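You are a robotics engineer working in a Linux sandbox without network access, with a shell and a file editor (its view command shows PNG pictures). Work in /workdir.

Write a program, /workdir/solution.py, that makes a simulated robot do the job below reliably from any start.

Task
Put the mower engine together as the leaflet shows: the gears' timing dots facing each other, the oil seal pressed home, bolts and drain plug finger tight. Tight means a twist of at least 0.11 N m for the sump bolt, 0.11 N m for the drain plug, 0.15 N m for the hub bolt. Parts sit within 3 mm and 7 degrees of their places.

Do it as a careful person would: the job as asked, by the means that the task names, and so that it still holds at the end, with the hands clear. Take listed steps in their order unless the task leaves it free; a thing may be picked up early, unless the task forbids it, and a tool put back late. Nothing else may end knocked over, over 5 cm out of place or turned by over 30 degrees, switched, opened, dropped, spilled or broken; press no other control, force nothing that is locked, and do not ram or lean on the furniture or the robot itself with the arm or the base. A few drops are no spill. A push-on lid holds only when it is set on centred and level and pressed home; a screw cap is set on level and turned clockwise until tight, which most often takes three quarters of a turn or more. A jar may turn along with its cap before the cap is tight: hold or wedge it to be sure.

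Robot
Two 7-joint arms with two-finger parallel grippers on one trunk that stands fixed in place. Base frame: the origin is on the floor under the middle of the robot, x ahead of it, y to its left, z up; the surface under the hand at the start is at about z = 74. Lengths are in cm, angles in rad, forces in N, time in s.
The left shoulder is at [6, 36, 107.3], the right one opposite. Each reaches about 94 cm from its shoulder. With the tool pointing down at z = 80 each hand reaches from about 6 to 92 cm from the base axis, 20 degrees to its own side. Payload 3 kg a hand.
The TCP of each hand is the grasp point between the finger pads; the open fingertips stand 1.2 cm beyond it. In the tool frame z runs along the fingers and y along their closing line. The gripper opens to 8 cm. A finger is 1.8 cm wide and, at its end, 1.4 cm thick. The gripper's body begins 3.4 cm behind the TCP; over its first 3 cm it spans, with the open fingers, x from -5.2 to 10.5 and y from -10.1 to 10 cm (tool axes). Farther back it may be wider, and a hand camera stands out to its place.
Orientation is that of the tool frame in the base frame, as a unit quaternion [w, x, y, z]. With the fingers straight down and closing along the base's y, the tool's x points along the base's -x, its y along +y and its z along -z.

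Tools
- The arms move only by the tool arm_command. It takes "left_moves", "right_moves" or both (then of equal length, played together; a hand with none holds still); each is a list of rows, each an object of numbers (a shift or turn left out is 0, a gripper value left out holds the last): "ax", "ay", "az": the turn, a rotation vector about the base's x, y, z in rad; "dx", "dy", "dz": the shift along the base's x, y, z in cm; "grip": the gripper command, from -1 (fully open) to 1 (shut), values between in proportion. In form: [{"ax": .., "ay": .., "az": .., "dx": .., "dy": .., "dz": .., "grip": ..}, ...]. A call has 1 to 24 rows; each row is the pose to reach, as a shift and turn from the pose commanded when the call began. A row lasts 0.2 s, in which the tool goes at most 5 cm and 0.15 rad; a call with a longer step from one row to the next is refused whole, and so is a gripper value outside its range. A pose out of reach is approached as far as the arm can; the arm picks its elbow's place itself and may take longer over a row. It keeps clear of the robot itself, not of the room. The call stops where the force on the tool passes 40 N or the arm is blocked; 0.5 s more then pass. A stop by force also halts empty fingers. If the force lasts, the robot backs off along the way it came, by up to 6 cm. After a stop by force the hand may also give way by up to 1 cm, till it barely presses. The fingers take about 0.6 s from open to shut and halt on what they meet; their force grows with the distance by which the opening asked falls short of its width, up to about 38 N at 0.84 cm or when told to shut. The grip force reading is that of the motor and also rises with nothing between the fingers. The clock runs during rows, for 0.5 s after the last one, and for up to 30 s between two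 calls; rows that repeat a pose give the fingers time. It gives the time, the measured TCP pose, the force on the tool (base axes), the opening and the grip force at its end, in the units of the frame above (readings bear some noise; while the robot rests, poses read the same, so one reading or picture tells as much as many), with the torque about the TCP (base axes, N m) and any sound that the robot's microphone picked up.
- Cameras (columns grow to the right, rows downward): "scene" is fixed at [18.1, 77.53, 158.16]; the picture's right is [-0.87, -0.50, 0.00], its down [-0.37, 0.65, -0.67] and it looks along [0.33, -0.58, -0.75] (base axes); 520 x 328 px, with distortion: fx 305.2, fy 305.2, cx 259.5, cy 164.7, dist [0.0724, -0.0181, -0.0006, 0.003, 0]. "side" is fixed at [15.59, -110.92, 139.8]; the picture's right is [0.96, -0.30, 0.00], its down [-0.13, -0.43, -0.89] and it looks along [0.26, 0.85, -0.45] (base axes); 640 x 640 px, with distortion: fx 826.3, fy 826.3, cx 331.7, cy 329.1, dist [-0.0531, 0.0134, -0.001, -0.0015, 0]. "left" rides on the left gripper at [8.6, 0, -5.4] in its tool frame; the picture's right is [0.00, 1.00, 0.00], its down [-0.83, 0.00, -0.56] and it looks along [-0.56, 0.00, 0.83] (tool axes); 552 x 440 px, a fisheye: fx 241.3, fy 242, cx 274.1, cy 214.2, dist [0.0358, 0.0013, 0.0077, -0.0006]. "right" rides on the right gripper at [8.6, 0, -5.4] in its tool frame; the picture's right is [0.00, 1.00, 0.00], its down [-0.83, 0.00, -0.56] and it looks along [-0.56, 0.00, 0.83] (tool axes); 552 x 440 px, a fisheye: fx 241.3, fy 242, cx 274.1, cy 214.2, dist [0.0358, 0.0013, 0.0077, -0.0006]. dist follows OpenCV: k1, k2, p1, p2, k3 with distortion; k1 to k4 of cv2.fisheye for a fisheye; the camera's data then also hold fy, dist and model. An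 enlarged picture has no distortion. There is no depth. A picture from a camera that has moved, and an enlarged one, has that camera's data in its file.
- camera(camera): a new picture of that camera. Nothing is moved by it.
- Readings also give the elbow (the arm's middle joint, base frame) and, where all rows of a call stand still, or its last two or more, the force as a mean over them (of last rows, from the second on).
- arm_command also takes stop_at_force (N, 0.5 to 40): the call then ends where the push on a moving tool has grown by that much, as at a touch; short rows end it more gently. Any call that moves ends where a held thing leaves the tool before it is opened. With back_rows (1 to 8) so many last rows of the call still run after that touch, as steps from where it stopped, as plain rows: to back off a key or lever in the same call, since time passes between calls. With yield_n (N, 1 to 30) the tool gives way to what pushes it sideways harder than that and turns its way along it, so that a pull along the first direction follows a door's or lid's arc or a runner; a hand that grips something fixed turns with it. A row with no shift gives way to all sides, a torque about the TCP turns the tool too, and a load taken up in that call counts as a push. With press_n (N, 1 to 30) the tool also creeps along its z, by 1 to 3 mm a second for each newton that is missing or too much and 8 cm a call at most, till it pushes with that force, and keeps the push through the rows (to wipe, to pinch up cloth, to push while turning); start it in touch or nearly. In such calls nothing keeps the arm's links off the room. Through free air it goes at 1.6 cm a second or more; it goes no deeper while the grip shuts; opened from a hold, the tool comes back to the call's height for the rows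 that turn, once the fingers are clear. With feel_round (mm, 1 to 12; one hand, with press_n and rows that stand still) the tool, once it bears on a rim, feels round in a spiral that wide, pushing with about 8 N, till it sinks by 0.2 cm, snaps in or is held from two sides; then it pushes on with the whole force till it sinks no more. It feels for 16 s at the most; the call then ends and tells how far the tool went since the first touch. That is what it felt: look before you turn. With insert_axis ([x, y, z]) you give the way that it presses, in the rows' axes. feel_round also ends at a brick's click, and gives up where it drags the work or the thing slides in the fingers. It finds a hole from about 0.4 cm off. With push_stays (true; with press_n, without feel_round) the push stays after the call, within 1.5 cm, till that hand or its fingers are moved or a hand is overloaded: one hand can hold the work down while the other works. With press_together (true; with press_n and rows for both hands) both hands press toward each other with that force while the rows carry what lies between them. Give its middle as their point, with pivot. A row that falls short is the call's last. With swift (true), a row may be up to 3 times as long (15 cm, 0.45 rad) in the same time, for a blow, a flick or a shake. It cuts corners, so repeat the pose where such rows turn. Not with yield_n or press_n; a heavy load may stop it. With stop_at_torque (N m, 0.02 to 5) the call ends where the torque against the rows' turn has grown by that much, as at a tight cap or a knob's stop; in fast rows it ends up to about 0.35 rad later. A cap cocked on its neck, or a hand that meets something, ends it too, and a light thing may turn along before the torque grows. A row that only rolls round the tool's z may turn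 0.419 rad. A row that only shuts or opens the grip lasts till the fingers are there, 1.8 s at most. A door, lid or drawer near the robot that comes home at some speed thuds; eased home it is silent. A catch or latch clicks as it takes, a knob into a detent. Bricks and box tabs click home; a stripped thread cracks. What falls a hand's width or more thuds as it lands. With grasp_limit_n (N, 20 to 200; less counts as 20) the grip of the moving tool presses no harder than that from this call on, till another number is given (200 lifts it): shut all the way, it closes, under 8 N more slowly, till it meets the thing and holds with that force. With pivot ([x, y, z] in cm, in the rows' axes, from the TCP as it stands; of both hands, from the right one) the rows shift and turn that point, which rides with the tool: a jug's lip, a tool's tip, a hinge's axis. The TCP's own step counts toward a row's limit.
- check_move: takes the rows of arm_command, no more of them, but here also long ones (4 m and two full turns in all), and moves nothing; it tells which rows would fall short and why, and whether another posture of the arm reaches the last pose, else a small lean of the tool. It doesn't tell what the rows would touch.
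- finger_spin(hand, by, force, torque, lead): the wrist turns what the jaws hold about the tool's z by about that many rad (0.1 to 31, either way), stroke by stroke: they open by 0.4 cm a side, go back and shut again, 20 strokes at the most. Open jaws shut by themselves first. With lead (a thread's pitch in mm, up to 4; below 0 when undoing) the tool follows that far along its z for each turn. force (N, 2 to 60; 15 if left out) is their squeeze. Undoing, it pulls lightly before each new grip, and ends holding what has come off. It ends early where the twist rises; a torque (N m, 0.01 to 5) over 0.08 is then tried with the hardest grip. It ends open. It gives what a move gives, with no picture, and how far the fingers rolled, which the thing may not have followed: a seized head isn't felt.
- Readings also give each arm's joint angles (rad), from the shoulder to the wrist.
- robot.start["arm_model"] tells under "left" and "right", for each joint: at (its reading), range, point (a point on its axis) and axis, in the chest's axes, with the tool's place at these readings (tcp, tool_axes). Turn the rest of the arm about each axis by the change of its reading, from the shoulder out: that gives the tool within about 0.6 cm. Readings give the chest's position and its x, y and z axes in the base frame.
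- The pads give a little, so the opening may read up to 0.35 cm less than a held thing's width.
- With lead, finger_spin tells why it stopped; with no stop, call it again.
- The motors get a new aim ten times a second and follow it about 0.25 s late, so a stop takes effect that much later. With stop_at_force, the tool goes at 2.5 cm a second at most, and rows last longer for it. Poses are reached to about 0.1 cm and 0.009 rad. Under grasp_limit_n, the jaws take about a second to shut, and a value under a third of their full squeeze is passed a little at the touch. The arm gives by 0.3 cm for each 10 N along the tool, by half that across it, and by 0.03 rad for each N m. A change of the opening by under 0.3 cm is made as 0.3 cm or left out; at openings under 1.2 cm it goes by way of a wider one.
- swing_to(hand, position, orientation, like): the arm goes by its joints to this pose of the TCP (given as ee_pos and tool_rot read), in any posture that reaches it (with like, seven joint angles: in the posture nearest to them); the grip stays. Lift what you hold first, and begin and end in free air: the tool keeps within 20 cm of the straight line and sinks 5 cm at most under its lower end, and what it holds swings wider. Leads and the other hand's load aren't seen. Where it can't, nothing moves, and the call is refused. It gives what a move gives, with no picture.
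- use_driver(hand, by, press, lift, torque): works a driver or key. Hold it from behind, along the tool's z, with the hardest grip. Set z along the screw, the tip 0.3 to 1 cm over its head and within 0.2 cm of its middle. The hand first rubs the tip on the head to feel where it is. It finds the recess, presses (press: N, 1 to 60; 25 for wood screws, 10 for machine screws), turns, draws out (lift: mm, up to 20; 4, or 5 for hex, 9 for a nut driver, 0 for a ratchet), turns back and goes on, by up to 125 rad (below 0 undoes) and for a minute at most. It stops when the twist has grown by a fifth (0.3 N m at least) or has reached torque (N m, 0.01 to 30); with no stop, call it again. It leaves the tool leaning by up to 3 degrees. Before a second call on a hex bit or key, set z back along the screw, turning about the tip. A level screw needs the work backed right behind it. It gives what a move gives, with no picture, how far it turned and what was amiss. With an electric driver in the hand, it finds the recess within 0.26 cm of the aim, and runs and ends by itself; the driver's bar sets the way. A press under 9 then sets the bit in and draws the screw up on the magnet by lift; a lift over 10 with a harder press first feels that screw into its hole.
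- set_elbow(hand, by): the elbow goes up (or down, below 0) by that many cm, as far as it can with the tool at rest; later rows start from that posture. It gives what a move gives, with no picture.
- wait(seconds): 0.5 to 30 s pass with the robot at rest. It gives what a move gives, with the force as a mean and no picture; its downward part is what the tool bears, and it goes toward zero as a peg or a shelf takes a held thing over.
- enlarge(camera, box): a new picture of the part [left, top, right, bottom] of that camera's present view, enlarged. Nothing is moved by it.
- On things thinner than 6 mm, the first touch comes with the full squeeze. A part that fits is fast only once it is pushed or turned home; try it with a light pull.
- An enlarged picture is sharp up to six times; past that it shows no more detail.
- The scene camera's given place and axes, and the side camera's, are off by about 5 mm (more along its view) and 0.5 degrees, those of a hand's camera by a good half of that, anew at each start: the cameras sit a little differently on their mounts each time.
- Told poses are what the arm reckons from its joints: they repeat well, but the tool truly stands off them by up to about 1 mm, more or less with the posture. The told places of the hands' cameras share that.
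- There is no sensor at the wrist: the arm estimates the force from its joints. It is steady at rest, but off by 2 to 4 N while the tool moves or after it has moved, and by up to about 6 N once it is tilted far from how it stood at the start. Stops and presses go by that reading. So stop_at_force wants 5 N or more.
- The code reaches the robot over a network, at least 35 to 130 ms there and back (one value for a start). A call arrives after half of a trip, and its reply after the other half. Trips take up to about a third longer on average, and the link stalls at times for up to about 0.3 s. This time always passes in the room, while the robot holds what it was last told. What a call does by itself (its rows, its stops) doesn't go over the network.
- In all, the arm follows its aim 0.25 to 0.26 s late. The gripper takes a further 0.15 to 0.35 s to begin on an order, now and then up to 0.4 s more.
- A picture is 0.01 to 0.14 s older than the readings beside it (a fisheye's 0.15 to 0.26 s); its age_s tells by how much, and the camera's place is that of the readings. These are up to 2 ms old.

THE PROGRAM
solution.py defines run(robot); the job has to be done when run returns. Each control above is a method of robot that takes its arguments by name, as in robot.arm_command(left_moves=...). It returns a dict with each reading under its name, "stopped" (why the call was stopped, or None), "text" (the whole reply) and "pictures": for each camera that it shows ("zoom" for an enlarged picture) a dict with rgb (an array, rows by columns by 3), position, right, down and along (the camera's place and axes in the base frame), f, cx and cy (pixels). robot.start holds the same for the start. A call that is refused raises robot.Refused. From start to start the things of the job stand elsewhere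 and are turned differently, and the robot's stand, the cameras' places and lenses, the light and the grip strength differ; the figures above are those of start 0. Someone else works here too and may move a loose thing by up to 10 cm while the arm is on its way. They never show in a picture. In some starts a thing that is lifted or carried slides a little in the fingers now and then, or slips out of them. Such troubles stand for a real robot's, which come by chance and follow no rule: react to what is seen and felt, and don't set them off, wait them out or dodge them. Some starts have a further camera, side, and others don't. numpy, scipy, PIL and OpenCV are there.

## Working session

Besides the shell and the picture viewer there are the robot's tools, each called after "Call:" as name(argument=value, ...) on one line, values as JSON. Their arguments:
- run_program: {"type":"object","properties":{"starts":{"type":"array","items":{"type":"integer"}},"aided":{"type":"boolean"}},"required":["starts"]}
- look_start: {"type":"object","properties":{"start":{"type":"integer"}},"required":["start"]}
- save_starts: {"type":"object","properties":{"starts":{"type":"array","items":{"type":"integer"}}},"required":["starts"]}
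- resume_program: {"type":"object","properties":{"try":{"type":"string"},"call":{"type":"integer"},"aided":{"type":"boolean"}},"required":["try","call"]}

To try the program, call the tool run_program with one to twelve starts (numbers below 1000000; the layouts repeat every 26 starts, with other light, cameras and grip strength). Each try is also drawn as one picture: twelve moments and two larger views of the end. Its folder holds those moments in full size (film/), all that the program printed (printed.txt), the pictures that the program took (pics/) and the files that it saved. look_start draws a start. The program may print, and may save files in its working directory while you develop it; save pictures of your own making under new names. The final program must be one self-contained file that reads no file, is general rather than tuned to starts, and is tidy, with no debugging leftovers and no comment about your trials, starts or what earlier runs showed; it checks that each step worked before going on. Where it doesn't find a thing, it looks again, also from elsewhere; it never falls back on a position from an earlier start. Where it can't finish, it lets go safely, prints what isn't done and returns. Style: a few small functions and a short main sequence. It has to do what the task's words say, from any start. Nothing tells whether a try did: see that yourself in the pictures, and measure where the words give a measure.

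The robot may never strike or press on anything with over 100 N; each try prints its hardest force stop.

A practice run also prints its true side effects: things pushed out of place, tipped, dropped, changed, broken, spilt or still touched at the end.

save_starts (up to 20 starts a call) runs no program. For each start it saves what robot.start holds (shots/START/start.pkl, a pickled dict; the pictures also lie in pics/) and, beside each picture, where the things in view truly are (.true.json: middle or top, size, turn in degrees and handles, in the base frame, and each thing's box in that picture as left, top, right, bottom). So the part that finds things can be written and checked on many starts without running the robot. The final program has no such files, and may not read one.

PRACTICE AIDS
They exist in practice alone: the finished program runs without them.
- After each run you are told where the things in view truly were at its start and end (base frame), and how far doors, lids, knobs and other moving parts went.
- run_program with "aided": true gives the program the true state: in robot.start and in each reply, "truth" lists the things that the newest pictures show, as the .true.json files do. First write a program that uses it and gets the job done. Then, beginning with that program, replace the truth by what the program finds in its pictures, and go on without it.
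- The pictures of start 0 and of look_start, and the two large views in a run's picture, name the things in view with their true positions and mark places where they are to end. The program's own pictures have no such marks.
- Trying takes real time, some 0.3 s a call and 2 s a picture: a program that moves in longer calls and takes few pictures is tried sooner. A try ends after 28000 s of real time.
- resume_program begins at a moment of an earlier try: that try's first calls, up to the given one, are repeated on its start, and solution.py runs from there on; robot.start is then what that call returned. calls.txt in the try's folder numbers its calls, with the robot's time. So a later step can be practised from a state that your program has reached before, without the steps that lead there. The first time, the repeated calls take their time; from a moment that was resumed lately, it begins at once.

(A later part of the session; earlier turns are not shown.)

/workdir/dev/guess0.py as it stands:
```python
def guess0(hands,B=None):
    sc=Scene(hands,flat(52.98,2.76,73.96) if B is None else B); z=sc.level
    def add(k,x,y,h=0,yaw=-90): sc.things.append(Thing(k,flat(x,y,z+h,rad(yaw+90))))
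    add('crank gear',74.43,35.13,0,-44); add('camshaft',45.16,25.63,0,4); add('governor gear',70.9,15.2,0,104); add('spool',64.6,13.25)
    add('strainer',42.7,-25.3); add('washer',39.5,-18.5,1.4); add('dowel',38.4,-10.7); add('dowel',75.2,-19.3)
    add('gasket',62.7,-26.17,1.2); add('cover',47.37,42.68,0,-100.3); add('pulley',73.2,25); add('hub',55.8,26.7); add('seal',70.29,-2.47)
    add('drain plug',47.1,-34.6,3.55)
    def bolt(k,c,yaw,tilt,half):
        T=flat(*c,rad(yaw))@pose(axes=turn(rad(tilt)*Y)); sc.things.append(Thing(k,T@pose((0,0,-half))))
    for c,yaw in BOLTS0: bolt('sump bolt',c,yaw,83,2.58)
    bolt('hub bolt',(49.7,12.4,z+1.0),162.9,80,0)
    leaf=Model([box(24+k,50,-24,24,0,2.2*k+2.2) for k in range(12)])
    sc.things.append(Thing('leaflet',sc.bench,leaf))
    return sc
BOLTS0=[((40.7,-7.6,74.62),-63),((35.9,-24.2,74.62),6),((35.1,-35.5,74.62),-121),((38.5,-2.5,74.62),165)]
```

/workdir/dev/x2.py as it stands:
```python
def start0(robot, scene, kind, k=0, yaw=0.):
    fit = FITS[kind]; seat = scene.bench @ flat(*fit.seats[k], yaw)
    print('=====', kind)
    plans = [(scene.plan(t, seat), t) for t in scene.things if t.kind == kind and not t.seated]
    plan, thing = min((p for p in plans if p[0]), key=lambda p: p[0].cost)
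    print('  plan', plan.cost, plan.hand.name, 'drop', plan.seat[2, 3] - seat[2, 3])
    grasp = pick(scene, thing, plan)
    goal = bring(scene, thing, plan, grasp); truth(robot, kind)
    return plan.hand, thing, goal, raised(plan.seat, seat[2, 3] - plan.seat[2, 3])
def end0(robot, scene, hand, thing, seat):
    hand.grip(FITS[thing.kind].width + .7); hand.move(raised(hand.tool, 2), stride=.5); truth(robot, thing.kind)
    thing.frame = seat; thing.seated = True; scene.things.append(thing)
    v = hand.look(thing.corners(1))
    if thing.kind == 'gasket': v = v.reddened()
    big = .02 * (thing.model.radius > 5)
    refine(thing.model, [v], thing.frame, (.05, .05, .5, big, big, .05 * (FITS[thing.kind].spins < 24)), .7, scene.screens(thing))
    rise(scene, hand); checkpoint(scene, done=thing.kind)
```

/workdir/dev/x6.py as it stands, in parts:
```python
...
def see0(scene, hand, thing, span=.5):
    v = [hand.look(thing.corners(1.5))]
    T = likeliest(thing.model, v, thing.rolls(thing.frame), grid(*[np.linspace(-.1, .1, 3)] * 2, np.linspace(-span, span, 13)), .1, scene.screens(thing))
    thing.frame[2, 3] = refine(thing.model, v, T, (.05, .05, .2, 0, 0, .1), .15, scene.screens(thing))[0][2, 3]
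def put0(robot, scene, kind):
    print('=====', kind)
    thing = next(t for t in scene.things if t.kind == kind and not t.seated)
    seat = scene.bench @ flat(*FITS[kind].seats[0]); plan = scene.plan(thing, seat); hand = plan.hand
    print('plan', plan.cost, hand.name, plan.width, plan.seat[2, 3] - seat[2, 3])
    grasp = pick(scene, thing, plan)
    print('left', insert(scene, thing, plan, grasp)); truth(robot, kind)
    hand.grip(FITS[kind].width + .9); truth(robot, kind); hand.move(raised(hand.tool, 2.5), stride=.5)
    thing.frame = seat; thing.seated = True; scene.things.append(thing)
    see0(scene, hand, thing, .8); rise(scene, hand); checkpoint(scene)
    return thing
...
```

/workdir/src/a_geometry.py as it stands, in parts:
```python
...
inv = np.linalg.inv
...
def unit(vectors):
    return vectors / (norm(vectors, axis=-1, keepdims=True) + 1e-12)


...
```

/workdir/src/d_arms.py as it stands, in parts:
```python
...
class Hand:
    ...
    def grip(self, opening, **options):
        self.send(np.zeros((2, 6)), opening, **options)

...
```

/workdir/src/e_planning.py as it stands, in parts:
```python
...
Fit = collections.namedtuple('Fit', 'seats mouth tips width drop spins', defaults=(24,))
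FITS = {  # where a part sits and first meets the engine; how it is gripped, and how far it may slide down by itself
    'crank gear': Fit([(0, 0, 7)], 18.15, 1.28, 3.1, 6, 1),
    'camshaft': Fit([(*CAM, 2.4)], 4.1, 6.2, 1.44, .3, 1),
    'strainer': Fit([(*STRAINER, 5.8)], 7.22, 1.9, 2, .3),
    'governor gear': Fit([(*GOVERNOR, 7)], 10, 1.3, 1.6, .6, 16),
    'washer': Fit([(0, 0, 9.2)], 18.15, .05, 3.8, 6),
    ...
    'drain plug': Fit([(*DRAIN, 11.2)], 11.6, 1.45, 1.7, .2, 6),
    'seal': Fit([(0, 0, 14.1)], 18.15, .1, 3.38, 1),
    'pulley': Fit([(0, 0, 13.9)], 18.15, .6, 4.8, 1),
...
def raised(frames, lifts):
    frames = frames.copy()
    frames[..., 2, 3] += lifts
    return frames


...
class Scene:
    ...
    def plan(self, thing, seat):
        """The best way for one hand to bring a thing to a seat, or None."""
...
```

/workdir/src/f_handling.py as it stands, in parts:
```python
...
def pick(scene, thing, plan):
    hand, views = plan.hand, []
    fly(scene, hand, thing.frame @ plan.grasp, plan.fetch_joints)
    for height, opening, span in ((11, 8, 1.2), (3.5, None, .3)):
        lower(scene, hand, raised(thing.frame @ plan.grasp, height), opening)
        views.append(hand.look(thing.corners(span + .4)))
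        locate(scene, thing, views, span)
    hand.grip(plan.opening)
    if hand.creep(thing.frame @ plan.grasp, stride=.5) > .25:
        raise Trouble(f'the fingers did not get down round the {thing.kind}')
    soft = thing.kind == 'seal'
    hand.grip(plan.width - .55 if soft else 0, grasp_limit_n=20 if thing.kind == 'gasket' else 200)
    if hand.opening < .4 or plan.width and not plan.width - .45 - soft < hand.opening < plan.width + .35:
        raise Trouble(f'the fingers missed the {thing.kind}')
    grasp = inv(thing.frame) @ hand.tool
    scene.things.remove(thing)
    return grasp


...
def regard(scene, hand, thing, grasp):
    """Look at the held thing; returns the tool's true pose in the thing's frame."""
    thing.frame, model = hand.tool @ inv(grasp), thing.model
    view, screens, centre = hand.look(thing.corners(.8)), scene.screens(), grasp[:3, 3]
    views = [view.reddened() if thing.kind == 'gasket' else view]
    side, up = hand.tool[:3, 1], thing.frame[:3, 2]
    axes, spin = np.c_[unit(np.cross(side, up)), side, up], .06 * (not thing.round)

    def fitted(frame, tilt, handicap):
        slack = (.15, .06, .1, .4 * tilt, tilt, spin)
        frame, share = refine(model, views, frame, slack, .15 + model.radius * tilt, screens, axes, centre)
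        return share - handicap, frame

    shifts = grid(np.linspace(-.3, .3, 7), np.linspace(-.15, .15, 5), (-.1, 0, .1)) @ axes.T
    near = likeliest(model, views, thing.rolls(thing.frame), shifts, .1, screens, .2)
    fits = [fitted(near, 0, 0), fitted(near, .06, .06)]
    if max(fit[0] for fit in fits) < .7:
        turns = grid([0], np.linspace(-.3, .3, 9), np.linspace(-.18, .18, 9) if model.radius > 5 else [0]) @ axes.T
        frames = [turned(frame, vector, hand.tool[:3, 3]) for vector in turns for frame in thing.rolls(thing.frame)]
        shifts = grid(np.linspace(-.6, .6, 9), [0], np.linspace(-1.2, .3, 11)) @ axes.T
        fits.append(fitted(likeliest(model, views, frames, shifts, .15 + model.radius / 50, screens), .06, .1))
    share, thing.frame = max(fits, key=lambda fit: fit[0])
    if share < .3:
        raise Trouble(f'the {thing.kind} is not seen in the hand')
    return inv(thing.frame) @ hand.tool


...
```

```bash
cd /workdir && python3 - <<'E'
p='src/f_handling.py'; s=open(p).read()
s=s.replace("hand.grip(plan.width - .55 if soft else 0,","hand.grip(2.1 if soft else 0,")
s=s.replace('''    thing.frame, model = hand.tool @ inv(grasp), thing.model
    view, screens''','''    across = unit(grasp[:, 1] * [1, 1, 0, 0])
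    squash = np.eye(4) - np.outer(across, across) * (thing.kind == 'seal') * (1 - (hand.opening + .05) / FITS['seal'].width)
    thing.frame, model = hand.tool @ inv(grasp) @ squash, thing.model
    view, screens''')
s=s.replace('''    share, thing.frame = max(fits, key=lambda fit: fit[0])
    if share < .3:''','''    share, frame = max(fits, key=lambda fit: fit[0])
    thing.frame = frame @ inv(squash)
    if share < .35:''')
s=s.replace("not plan.width - .45 - soft <","not plan.width - .45 - 2 * soft <")
open(p,'w').write(s)
p='src/e_planning.py'; s=open(p).read()
s=s.replace("Fit([(0, 0, 14.1)], 18.15, .1, 3.38, 1)","Fit([(0, 0, 18.1)], 18.15, .05, 3.38, .2)")
open(p,'w').write(s)
p='dev/x6.py'; s=open(p).read()
s=s.replace("    thing.frame = seat; thing.seated = True; scene.things.append(thing)\n    see0(scene, hand, thing, .8)","    thing.frame = raised(seat, -4.7 * (kind == 'seal')); thing.seated = True; scene.things.append(thing)\n    see0(scene, hand, thing, .8)")
open(p,'w').write(s)
E
python3 dev/build.py guess0.py x2.py x5.py x6.py
```

```text
1295 lines
```

Call:
resume_program(try="026_start0", call=621, aided=true)

```text
start 0: the program ran to its end; ended at 1203 s after 102 calls; force stops 0; side effects: none; picture: runs/032_start0/film.png
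truly, at the start (base frame, cm): crank gear middle [74.5, 35.2, 75.1], turned -44.0 degrees; camshaft middle [45.2, 25.7, 78.0], turned 4.0 degrees; governor gear middle [70.9, 15.2, 75.1], turned 104.0 degrees; governor spool middle [64.6, 13.3, 74.7], turned 79.0 degrees; oil strainer middle [42.7, -25.3, 75.5], turned -86.0 degrees; thrust washer middle [39.5, -18.5, 75.5], turned -90.0 degrees; dowel pin middle [75.2, -19.3, 75.2], turned -74.0 degrees; dowel pin middle [38.4, -10.7, 75.2], turned 82.0 degrees; sump gasket middle [61.1, -23.8, 75.3], turned -90.0 degrees; sump cover middle [46.2, 45.4, 76.6], turned -100.0 degrees; drive pulley middle [73.2, 25.0, 74.9], turned 44.0 degrees; drive hub middle [55.9, 26.7, 75.6], turned -152.0 degrees; oil seal middle [70.3, -2.4, 74.4], turned -92.0 degrees; sump bolt middle [35.9, -24.2, 74.6], turned -108.0 degrees; sump bolt middle [35.1, -35.5, 74.6], turned -31.0 degrees; sump bolt middle [40.7, -7.6, 74.7], turned 27.0 degrees
truly, at the end (base frame, cm): dowel pin middle [51.1, -3.5, 82.0], turned -12.0 degrees; sump gasket middle [51.3, 5.2, 82.1], turned -90.0 degrees; sump cover middle [51.4, 5.2, 84.8], turned -90.0 degrees; drive pulley middle [53.0, 2.8, 88.8], turned -166.0 degrees; drive hub middle [53.0, 2.8, 91.3], turned -166.0 degrees; oil seal middle [53.0, 2.8, 87.3], turned -40.0 degrees; sump bolt middle [44.9, -2.1, 83.6], turned -153.0 degrees; sump bolt middle [57.3, -2.0, 83.6], turned -144.0 degrees; sump bolt middle [40.7, -7.6, 74.7], turned 27.0 degrees; sump bolt middle [38.6, -2.5, 74.6], turned -85.0 degrees; drain plug middle [50.0, 8.6, 85.9], turned -56.0 degrees; hub bolt middle [48.1, 12.9, 75.5], turned 19.0 degrees; leaflet middle [89.2, 3.4, 87.3], turned -93.0 degrees
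.02 g37.8
   708 t1188 swing l   -> [3.93, 18.08, 15.97] side -139 tilt 0.1 F[-0.6, 2.1, -5.5] M[-0.1, 0.06, -0.08] o5.02 g37.5 dq 0.05 q [0.237, 0.209, 0.052, 2.286, -0.017, 0.646, 1.025]
   709 t1188 swing l   -> [3.76, 11.83, 18.23] side -142 tilt 0.3 F[-0.3, 0.0, -3.0] M[0.02, -0.13, 0.12] o5.02 g38.6 dq 0.02 q [0.38, 0.215, 0.019, 2.204, -0.007, 0.728, 1.065]
   710 t1189 swing l   -> [2.52, 5.79, 23.09] side -146 tilt 0.2 F[-0.9, 1.5, -4.6] M[0.0, -0.07, 0.02] o5.02 g38.1 dq 0.07 q [0.438, 0.173, 0.07, 2.121, -0.01, 0.852, 1.108]
   711 t1190 swing l   -> [-0.12, 0.03, 23.02] side -150 tilt 0.3 F[-0.4, 0.3, -4.0] M[0.12, -0.04, -0.09] o5.02 g38.2 dq 0.02 q [0.595, 0.197, 0.021, 2.086, 0.0, 0.862, 1.141]
   712 t1192 arm_c l 4x[0.0, 0.0, -1.0, 0.0, 0.0, 0.0] {'stop_at_force': 10.0} -> [-0.05, 0.08, 22.01] side -150 tilt 0.3 F[-3.7, 0.1, -3.3] M[-0.04, -0.34, 0.03] o5.02 g38.0
  fit_0713_017_hub share 0.95 at [-0.105  0.051 18.947] yaw -15.0 axis [ 0.004 -0.001  1.   ] moved [-0.08   0.027  0.037] turned [0. 0. 0.]
  fit_0713_018_hub share 0.95 at [-0.087  0.056 18.941] yaw -15.0 axis [ 0.001 -0.001  1.   ] moved [-0.061  0.032  0.031] turned [-0.011 -0.181  0.   ]
  fit_0715_019_cover share 0.78 at [-0.017  0.022  8.235] yaw -0.0 axis [ 0. -0.  1.] moved [-0.017  0.022 -0.005] turned [0. 0. 0.]
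   716 t1194 arm_c l 3x[0.06, -0.01, -0.32, -0.0, -0.0, -0.0]  -> [0.03, 0.12, 21.75] side -150 tilt 0.3 F[-2.6, 0.0, -4.3] M[0.05, -0.25, -0.01] o5.02 g37.9
   717 t1197 arm_c l 14x[0.0, 0.0, -2.85, 0.0, -0.0, -0.0] {'stop_at_force': 10} -> [0.01, 0.05, 18.86] side -150 tilt 0.3 F[-0.6, 0.5, -1.1] M[-0.02, -0.19, -0.06] o5.02 g37.8
left 0.024604418524273704
  TRUTH [('drive hub', [0.01, 0.05, 17.22], -76.0, 0), ('hub bolt', [-4.89, 10.15, 1.42], 109.0, 75)]
   719 t1198 arm_c l 2x[0.0, 0.0, 0.0, 0.0, 0.0, 0.0] g6.1  -> [0.01, 0.05, 18.87] side -150 tilt 0.3 F[-0.7, 0.5, 0.7] M[-0.02, -0.2, -0.05] o6.12 g0.2
  TRUTH [('drive hub', [0.01, 0.05, 17.22], -76.0, 0), ('hub bolt', [-4.89, 10.15, 1.42], 109.0, 75)]
   721 t1200 arm_c l 7x[-0.02, -0.0, 2.49, 0.0, 0.0, 0.0]  -> [-0.01, 0.08, 21.36] side -150 tilt 0.3 F[-1.6, -0.7, 0.0] M[0.09, -0.15, -0.07] o6.12 g0.1
  fit_0722_020_hub share 0.94 at [-0.008  0.023 15.77 ] yaw 0.7 axis [0. 0. 1.] moved [-0.008  0.023 -0.064] turned [0.    0.    0.699]
   723 t1203 arm_c l 7x[0.0, 0.0, 12.64, 0.0, 0.0, 0.0]  -> [-0.05, 0.11, 34.04] side -150 tilt 0.3 F[-0.6, 2.1, -2.1] M[-0.11, -0.03, -0.03] o6.12 g0.1
CHECKPOINT 723 {}
```

```bash
cd /workdir && ls && ls src dev runs | head -120 && wc -l src/*.py dev/*.py
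```

```text
dev
pics
runs
shots
solution.py
src
start0
dev:
ba.py
base.py
build.py
fits.py
guess0.py
k1.py
lib.py
log.sh
mont.py
near.py
p1.py
p2.py
p3.py
prelude.py
q1.py
q2.py
q3.py
q4.py
q5.py
q6.py
shape.py
t1.py
t2.py
t3.py
t4.py
t5.py
t6.py
v1.py
v10.py
v2.py
v3.py
v4.py
v5.py
v6.py
v7.py
v8.py
v9.py
vw.py
x1.py
x2.py
x3.py
x4.py
x5.py
x6.py
x7.py
x8.py

runs:
002_start1
003_start0
004_start0
005_start0
006_start0
007_start0
008_start0
009_start0
010_start0
011_start0
012_start0
013_start0
014_start0
015_start0
016_start0
017_start0
018_start0
019_start0
020_start0
021_start0
022_start0
023_start0
024_start0
025_start0
026_start0
027_start0
028_start0
029_start0
030_start0
031_start0
032_start0

src:
a_geometry.py
b_models.py
c_vision.py
d_arms.py
e_planning.py
f_handling.py
   237 src/a_geometry.py
    80 src/b_models.py
   165 src/c_vision.py
   170 src/d_arms.py
   292 src/e_planning.py
   171 src/f_handling.py
    72 dev/ba.py
   105 dev/base.py
     5 dev/build.py
     7 dev/fits.py
    15 dev/guess0.py
    10 dev/k1.py
    54 dev/lib.py
    16 dev/mont.py
    23 dev/near.py
    14 dev/p1.py
    18 dev/p2.py
    21 dev/p3.py
    75 dev/prelude.py
    11 dev/q1.py
    11 dev/q2.py
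    15 dev/q3.py
     9 dev/q4.py
    16 dev/q5.py
    11 dev/q6.py
    48 dev/shape.py
     8 dev/t1.py
    26 dev/t2.py
    19 dev/t3.py
    22 dev/t4.py
    15 dev/t5.py
    23 dev/t6.py
     8 dev/v1.py
     8 dev/v10.py
    12 dev/v2.py
    18 dev/v3.py
    28 dev/v4.py
     4 dev/v5.py
    19 dev/v6.py
     6 dev/v7.py
    28 dev/v8.py
    10 dev/v9.py
    17 dev/vw.py
    59 dev/x1.py
    17 dev/x2.py
    15 dev/x3.py
     9 dev/x4.py
    24 dev/x5.py
    44 dev/x6.py
    11 dev/x7.py
    17 dev/x8.py
  2138 total
```

```bash
cd /workdir && cat dev/log.sh; dev/log.sh 032 | head -150
```

```text
#!/bin/bash
# log.sh RUN [regex] : compact log
sed -E 's/ M\[[^]]*\]//; s/ q \[[^]]*\]//; s/(the commanded pose|\(the readings are from).*//; s/, 0\.0, 0\.0, 0\.0\]/]/; s/-0\.0([],])/0.0\1/g; s/, 0\.0, 0\.0, 0\.0\]/]/; s/the force on the tool changed by as much as was asked/TOUCH/; s/stop_at_force/saf/' /workdir/runs/$1*/printed.txt | grep -E "${2:-.}" | cut -c1-${3:-250}
   622 t1054 wait r  {'seconds': 0.5} -> [-2.83, 6.02, 33.68] side -128 tilt 0.3 F[1.3, 0.4, 1.3] o2.88 g0.0
===== seal
plan 2.663757951342058 right 3.38 0.0
   623 t1058 swing r   -> [17.36, -5.24, 34.01] side 165 tilt 15.1 F[1.3, 0.9, 0.1] o2.88 g0.1 dq 0.04
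   624 t1060 arm_c r 8x[0.0, 0.0, -21.56] g8.0  -> [17.32, -5.25, 12.39] side 165 tilt 15.0 F[1.1, 0.6, 0.9] o7.97 g0.0
  fit_0625_001_seal share 0.93 at [17.287 -5.182  0.06 ] yaw 0.0 axis [0. 0. 1.] moved [-0.012  0.04   0.06 ] turned [0. 0. 0.]
   626 t1062 arm_c r 3x[-0.01, 0.04, -1.44]  -> [17.33, -5.22, 10.98] side 165 tilt 15.0 F[0.8, 0.6, 1.5] o7.97 g0.1
   627 t1065 arm_c r 8x[0.0, 0.0, -6.0] {'saf': 10.0} -> [17.3, -5.23, 4.99] side 165 tilt 15.0 F[-0.6, 0.6, 0.2] o7.97 g0.0
  fit_0628_002_seal share 0.90 at [17.281 -5.198  0.059] yaw 0.0 axis [0. 0. 1.] moved [-0.006  0.014 -0.   ] turned [0. 0. 0.]
   629 t1067 arm_c r 2x[0.0, 0.0, 0.0] g4.3  -> [17.3, -5.23, 5.0] side 165 tilt 15.0 F[-0.8, 0.6, 0.1] o4.27 g0.1
   630 t1069 arm_c r 10x[-0.01, -0.02, -3.5] {'saf': 10.0} -> [17.28, -5.22, 1.49] side 165 tilt 15.0 F[-0.2, 0.4, 0.0] o4.27 g0.0
   631 t1071 arm_c r 2x[0.0, 0.0, 0.0] g2.1 {'grasp_limit_n': 200} -> [17.31, -5.23, 1.58] side 165 tilt 15.0 F[0.0, 0.2, 1.9] o2.14 g3.6
   632 t1074 arm_c r 12x[0.0, 0.0, 9.45]  -> [17.28, -5.17, 10.98] side 165 tilt 15.2 F[0.7, 1.3, -0.8] o2.14 g2.9
   633 t1075 swing r   -> [12.51, -1.94, 14.48] side -174 tilt 14.0 F[0.2, 2.0, 1.2] o2.14 g2.8 dq 0.01
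   634 t1076 swing r   -> [6.64, -0.17, 21.5] side -154 tilt 14.0 F[0.0, 1.4, -0.2] o2.14 g3.0 dq 0.02
   635 t1077 swing r   -> [0.06, 0.0, 21.53] side -135 tilt 15.1 F[-0.2, 0.0, 0.4] o2.14 g3.4 dq 0.02
   636 t1079 arm_c r 4x[0.0, 0.0, -1.02] {'saf': 10.0} -> [0.04, 0.0, 20.44] side -135 tilt 15.2 F[0.0, 0.3, 0.7] o2.14 g2.4
  fit_0637_003_seal share 0.93 at [-0.01  -0.056 18.54 ] yaw 54.9 axis [0.003 0.001 1.   ] moved [ 0.141  0.097 -0.28 ] turned [0. 0. 0.]
  fit_0637_004_seal share 0.90 at [-0.027 -0.07  18.568] yaw 54.9 axis [0.017 0.001 1.   ] moved [ 0.124  0.084 -0.252] turned [0.007 0.814 0.001]
  fit_0639_005_cover share 0.71 at [ 0.009 -0.017  8.144] yaw -0.0 axis [ 0. -0.  1.] moved [ 0.009 -0.017  0.024] turned [0. 0. 0.]
   640 t1081 arm_c r 3x[0.01, 0.03, 0.0]  -> [0.04, 0.0, 20.45] side -135 tilt 15.2 F[0.0, 0.1, 0.6] o2.14 g2.8
   641 t1082 arm_c r 4x[0.0, 0.0, -0.45] {'saf': 10} -> [0.06, 0.0, 20.07] side -135 tilt 15.1 F[-0.2, 1.1, 3.0] o2.14 g3.2
left 0.05916863300124994
  TRUTH [('oil seal', [0.01, 0.05, 18.52], 58.0, 0)]
   643 t1083 arm_c r 2x[0.0, 0.0, 0.0] g4.3  -> [0.05, 0.01, 19.96] side -135 tilt 15.2 F[-0.1, 1.4, 0.4] o4.25 g0.1
  TRUTH [('oil seal', [0.01, 0.05, 17.32], 59.0, 23)]
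   645 t1085 arm_c r 7x[0.0, -0.03, 2.44]  -> [0.06, 0.03, 22.46] side -135 tilt 15.2 F[-0.5, 0.7, 0.5] o4.25 g0.1
  fit_0646_006_seal share 0.86 at [-0.072 -0.021 13.277] yaw -0.6 axis [0. 0. 1.] moved [ 0.028  0.079 -0.123] turned [ 0.     0.    -0.571]
   647 t1088 arm_c r 7x[0.0, 0.0, 11.54]  -> [-0.02, -0.01, 34.08] side -135 tilt 15.1 F[0.2, 1.1, -0.5] o4.25 g0.1
CHECKPOINT 647 {}
   648 t1089 swing r   -> [0.06, -0.01, 34.02] side -100 tilt 0.3 F[-0.2, 0.7, 1.0] o4.25 g0.1 dq 0.10
   649 t1091 arm_c r 6x[0.0, 0.0, -12.62] g4.0  -> [0.0, -0.03, 21.36] side -100 tilt 0.3 F[0.4, 1.5, 1.4] o3.94 g0.0
   650 t1092 arm_c r 3x[0.0, 0.0, -0.88] {'saf': 10.0} -> [0.01, 0.0, 20.5] side -100 tilt 0.3 F[1.8, -0.5, 0.2] o3.94 g0.0
  fit_0652_007_cover share 0.74 at [ 0.04  -0.013  8.123] yaw -0.0 axis [ 0. -0.  1.] moved [-0.04  -0.013  0.003] turned [0. 0. 0.]
   653 t1094 arm_c r 2x[0.0, 0.0, 0.0] g2.6  -> [0.0, 0.0, 20.5] side -100 tilt 0.3 F[1.9, -0.4, 0.3] o2.64 g0.0
   654 t1100 arm_c r 24x[0.04, -0.01, -5.31] {'saf': 10} -> [0.06, -0.04, 15.21] side -100 tilt 0.3 F[1.3, 0.9, 0.6] o2.64 g0.0
   655 t1101 arm_c r 4x[0.0, 0.0, -0.48] {'saf': 10} -> [0.07, -0.01, 15.01] side -100 tilt 0.3 F[-0.2, -0.5, 6.4] o2.64 g0.1
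  TRUTH [('oil seal', [0.01, 0.05, 13.32], 50.0, 0)]
   657 t1104 arm_c r 10x[0.0, 0.0, 0.0] {'press_n': 15} -> [0.08, -0.01, 14.98] side -100 tilt 0.3 F[-3.6, -3.3, 14.7] o2.64 g0.5
  TRUTH [('oil seal', [0.01, 0.05, 13.32], 50.0, 0)]
   659 t1106 arm_c r 10x[0.0, 0.0, 0.0] {'press_n': 30} -> [0.07, -0.03, 14.89] side -100 tilt 0.3 F[-9.5, -8.4, 30.5] o2.64 g0.1 heard: snap
  TRUTH [('oil seal', [0.01, 0.05, 13.22], 50.0, 0)]
   661 t1108 arm_c r 5x[0.0, 0.0, 0.0] {'press_n': 2} -> [0.07, -0.04, 14.91] side -100 tilt 0.1 F[1.0, 0.4, 0.8] o2.64 g0.0
   662 t1111 arm_c r 10x[0.0, 0.0, 5.0]  -> [0.05, -0.01, 19.92] side -100 tilt 0.2 F[0.9, 0.8, 0.8] o2.64 g0.0
   663 t1112 arm_c r 2x[0.0, 0.0, 0.0] g6.0  -> [0.06, -0.01, 19.92] side -100 tilt 0.2 F[0.8, 0.9, 0.7] o6.05 g0.1
  TRUTH [('oil seal', [0.01, 0.05, 13.22], 50.0, 0)]
  fit_0665_008_seal share 0.80 at [ 0.004 -0.005 13.087] yaw 0.3 axis [0. 0. 1.] moved [ 0.004 -0.005 -0.056] turned [0.    0.    0.316]
   666 t1114 arm_c r 8x[0.0, 0.0, 14.08]  -> [0.04, -0.04, 34.0] side -100 tilt 0.2 F[0.3, 1.7, -0.2] o6.05 g0.1
CHECKPOINT 666 {}
===== pulley
plan 1.819999412496629 left 4.8 0.0
   667 t1120 swing r   -> [-23.08, -64.79, 38.05] side 180 tilt 0.1 F[0.7, 0.0, 0.5] o6.05 g0.0 dq 0.03
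   668 t1123 swing l   -> [20.2, 22.25, 34.01] side -180 tilt 14.8 F[-2.4, 0.9, -1.4] o2.5 g0.0 dq 0.03
   669 t1125 arm_c l 8x[0.0, 0.0, -21.01] g8.0  -> [20.17, 22.26, 12.97] side 180 tilt 14.9 F[-0.2, -0.1, -2.2] o7.94 g0.0
  fit_0670_009_pulley share 0.93 at [20.153 22.234  0.033] yaw 0.0 axis [0. 0. 1.] moved [-0.055 -0.014  0.033] turned [0. 0. 0.]
   671 t1126 arm_c l 3x[-0.06, -0.01, -1.99]  -> [20.05, 22.29, 10.98] side 180 tilt 14.9 F[-1.1, 0.9, -1.5] o7.94 g0.1
   672 t1130 arm_c l 8x[0.0, 0.0, -5.47] {'saf': 10.0} -> [20.12, 22.28, 5.49] side 180 tilt 14.9 F[0.2, -0.9, -0.1] o7.94 g0.0
  fit_0673_010_pulley share 0.93 at [20.123 22.243  0.092] yaw 0.0 axis [0. 0. 1.] moved [-0.06   0.009  0.059] turned [0. 0. 0.]
   674 t1131 arm_c l 2x[0.0, 0.0, 0.0] g5.7  -> [20.12, 22.28, 5.49] side 180 tilt 14.9 F[0.0, -0.8, -0.1] o5.76 g0.0
   675 t1134 arm_c l 9x[-0.03, 0.01, -3.44] {'saf': 10.0} -> [20.12, 22.27, 2.05] side 180 tilt 14.9 F[-0.7, 0.3, -0.8] o5.76 g0.1
   676 t1135 arm_c l 2x[0.0, 0.0, 0.0] g0.0 {'grasp_limit_n': 200} -> [20.12, 22.26, 2.05] side 180 tilt 14.9 F[-0.8, 0.1, -0.8] o4.61 g37.8
   677 t1138 arm_c l 6x[0.0, 0.0, 3.92]  -> [20.1, 22.29, 6.01] side 180 tilt 14.9 F[-0.7, 2.1, -1.4] o4.61 g38.0
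   678 t1139 swing l   -> [18.62, 18.42, 9.04] side 150 tilt 10.8 F[-0.5, 2.2, -2.3] o4.61 g38.4 dq 0.01
   679 t1141 swing l   -> [16.58, 14.65, 10.51] side 121 tilt 6.4 F[-0.8, 1.1, -4.1] o4.61 g38.1 dq 0.01
   680 t1142 swing l   -> [14.1, 11.03, 12.09] side 91 tilt 2.5 F[0.8, 1.4, -3.7] o4.61 g37.5 dq 0.02
   681 t1144 swing l   -> [11.23, 7.82, 15.35] side 61 tilt 2.7 F[0.6, 0.6, -4.5] o4.61 g37.9 dq 0.01
   682 t1145 swing l   -> [7.79, 4.83, 22.22] side 31 tilt 6.5 F[-0.2, 1.6, -2.6] o4.61 g38.2 dq 0.04
   683 t1147 swing l   -> [4.06, 2.19, 22.19] side 1 tilt 10.8 F[-0.8, 1.3, -3.0] o4.61 g38.1 dq 0.01
   684 t1148 swing l   -> [-0.04, 0.03, 22.19] side -30 tilt 15.2 F[1.9, 1.8, -3.1] o4.61 g37.7 dq 0.04
   685 t1150 arm_c l 4x[0.0, 0.0, -1.3] {'saf': 10.0} -> [0.01, 0.04, 20.88] side -30 tilt 14.9 F[-1.8, 0.8, -3.4] o4.61 g37.7
  fit_0686_011_pulley share 0.98 at [-0.129  0.001 18.889] yaw 150.1 axis [0.    0.001 1.   ] moved [-0.103  0.016 -0.033] turned [0. 0. 0.]
  fit_0686_012_pulley share 0.98 at [-0.125  0.    18.89 ] yaw 150.1 axis [-0.001  0.001  1.   ] moved [-0.099  0.015 -0.032] turned [ 0.009 -0.051  0.   ]
  fit_0688_013_cover share 0.72 at [0.027 0.023 8.241] yaw -0.0 axis [ 0. -0.  1.] moved [0.027 0.023 0.001] turned [0. 0. 0.]
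   689 t1152 arm_c l 3x[0.17, 0.07, -0.25]  -> [0.13, 0.12, 20.63] side -30 tilt 14.9 F[-1.4, 2.3, -2.0] o4.61 g38.2
   690 t1156 arm_c l 21x[0.0, 0.0, -4.65] {'saf': 10} -> [0.15, 0.03, 15.97] side -30 tilt 15.0 F[-2.5, -1.2, 0.5] o4.61 g37.6 stopped in row 21 (left hand): TOUCH; 
   691 t1158 arm_c l 3x[0.02, 0.03, 0.04] {'saf': 10} -> [0.15, 0.04, 16.02] side -30 tilt 14.9 F[-1.8, -0.7, -1.9] o4.61 g37.7
left 0.02632076825787367
  TRUTH [('drive pulley', [0.01, 0.05, 14.82], -76.0, 0)]
   693 t1159 arm_c l 2x[0.0, 0.0, 0.0] g5.7  -> [0.14, 0.02, 16.04] side -30 tilt 14.9 F[-1.7, -0.3, -0.6] o5.71 g0.0
  TRUTH [('drive pulley', [0.01, 0.05, 14.72], -76.0, 1)]
   695 t1162 arm_c l 8x[-0.03, -0.04, 2.53]  -> [0.1, 0.03, 18.54] side -30 tilt 14.9 F[-2.8, 0.4, -2.0] o5.71 g0.1
  fit_0696_014_pulley share 0.86 at [ 0.032 -0.027 13.991] yaw -0.6 axis [0. 0. 1.] moved [-0.068  0.073 -0.042] turned [ 0.     0.    -0.614]
   697 t1164 arm_c l 8x[0.0, 0.0, 15.46]  -> [0.14, 0.06, 33.99] side -30 tilt 14.9 F[-0.9, 0.1, -1.8] o5.71 g0.1
CHECKPOINT 697 {}
===== hub
plan 0.7110448111994208 left 5.2 0.0
   698 t1172 swing l   -> [2.8, 24.03, 34.03] side -135 tilt 0.2 F[0.2, 0.3, -1.9] o5.71 g0.0 dq 0.02
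   699 t1174 arm_c l 7x[0.0, 0.0, -19.9] g8.0  -> [2.79, 23.98, 14.08] side -135 tilt 0.2 F[1.6, 1.7, -1.5] o7.99 g0.1
  fit_0700_015_hub share 0.91 at [ 2.853 23.967  0.068] yaw 0.0 axis [0. 0. 1.] moved [-0.075  0.02   0.068] turned [0. 0. 0.]
   701 t1175 arm_c l 3x[0.04, 0.02, -3.1]  -> [2.8, 23.99, 10.96] side -135 tilt 0.2 F[0.7, 0.1, -1.1] o7.99 g0.1
   702 t1178 arm_c l 7x[0.0, 0.0, -4.33] {'saf': 10.0} -> [2.85, 24.02, 6.66] side -135 tilt 0.2 F[-1.4, 0.3, -1.3] o7.99 g0.0
  fit_0703_016_hub share 0.89 at [ 2.85  23.974  0.05 ] yaw 0.0 axis [0. 0. 1.] moved [ 0.027  0.007 -0.019] turned [0. 0. 0.]
   704 t1180 arm_c l 2x[0.0, 0.0, 0.0] g6.1  -> [2.85, 24.02, 6.66] side -135 tilt 0.2 F[-1.4, 0.3, -1.3] o6.1 g0.1
   705 t1182 arm_c l 10x[0.0, 0.01, -3.52] {'saf': 10.0} -> [2.8, 24.01, 3.15] side -135 tilt 0.2 F[0.0, -1.4, -2.1] o6.1 g0.1
   706 t1184 arm_c l 2x[0.0, 0.0, 0.0] g0.0 {'grasp_limit_n': 200} -> [2.8, 24.02, 3.15] side -135 tilt 0.2 F[0.2, -1.3, -1.8] o5.02 g38.1
   707 t1186 arm_c l 7x[0.0, 0.0, 4.92]  -> [2.87, 24.04, 8.04] side -135 tilt 0.2 F[-0.4, 1.3, -5.7] o5.02 g37.8
   708 t1188 swing l   -> [3.93, 18.08, 15.97] side -139 tilt 0.1 F[-0.6, 2.1, -5.5] o5.02 g37.5 dq 0.05
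   709 t1188 swing l   -> [3.76, 11.83, 18.23] side -142 tilt 0.3 F[-0.3, 0.0, -3.0] o5.02 g38.6 dq 0.02
   710 t1189 swing l   -> [2.52, 5.79, 23.09] side -146 tilt 0.2 F[-0.9, 1.5, -4.6] o5.02 g38.1 dq 0.07
   711 t1190 swing l   -> [-0.12, 0.03, 23.02] side -150 tilt 0.3 F[-0.4, 0.3, -4.0] o5.02 g38.2 dq 0.02
   712 t1192 arm_c l 4x[0.0, 0.0, -1.0] {'saf': 10.0} -> [-0.05, 0.08, 22.01] side -150 tilt 0.3 F[-3.7, 0.1, -3.3] o5.02 g38.0
  fit_0713_017_hub share 0.95 at [-0.105  0.051 18.947] yaw -15.0 axis [ 0.004 -0.001  1.   ] moved [-0.08   0.027  0.037] turned [0. 0. 0.]
  fit_0713_018_hub share 0.95 at [-0.087  0.056 18.941] yaw -15.0 axis [ 0.001 -0.001  1.   ] moved [-0.061  0.032  0.031] turned [-0.011 -0.181  0.   ]
  fit_0715_019_cover share 0.78 at [-0.017  0.022  8.235] yaw -0.0 axis [ 0. -0.  1.] moved [-0.017  0.022 -0.005] turned [0. 0. 0.]
   716 t1194 arm_c l 3x[0.06, -0.01, -0.32]  -> [0.03, 0.12, 21.75] side -150 tilt 0.3 F[-2.6, 0.0, -4.3] o5.02 g37.9
   717 t1197 arm_c l 14x[0.0, 0.0, -2.85] {'saf': 10} -> [0.01, 0.05, 18.86] side -150 tilt 0.3 F[-0.6, 0.5, -1.1] o5.02 g37.8
left 0.024604418524273704
  TRUTH [('drive hub', [0.01, 0.05, 17.22], -76.0, 0), ('hub bolt', [-4.89, 10.15, 1.42], 109.0, 75)]
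   719 t1198 arm_c l 2x[0.0, 0.0, 0.0] g6.1  -> [0.01, 0.05, 18.87] side -150 tilt 0.3 F[-0.7, 0.5, 0.7] o6.12 g0.2
  TRUTH [('drive hub', [0.01, 0.05, 17.22], -76.0, 0), ('hub bolt', [-4.89, 10.15, 1.42], 109.0, 75)]
   721 t1200 arm_c l 7x[-0.02, 0.0, 2.49]  -> [-0.01, 0.08, 21.36] side -150 tilt 0.3 F[-1.6, -0.7, 0.0] o6.12 g0.1
  fit_0722_020_hub share 0.94 at [-0.008  0.023 15.77 ] yaw 0.7 axis [0. 0. 1.] moved [-0.008  0.023 -0.064] turned [0.    0.    0.699]
   723 t1203 arm_c l 7x[0.0, 0.0, 12.64]  -> [-0.05, 0.11, 34.04] side -150 tilt 0.3 F[-0.6, 2.1, -2.1] o6.12 g0.1
CHECKPOINT 723 {}
```

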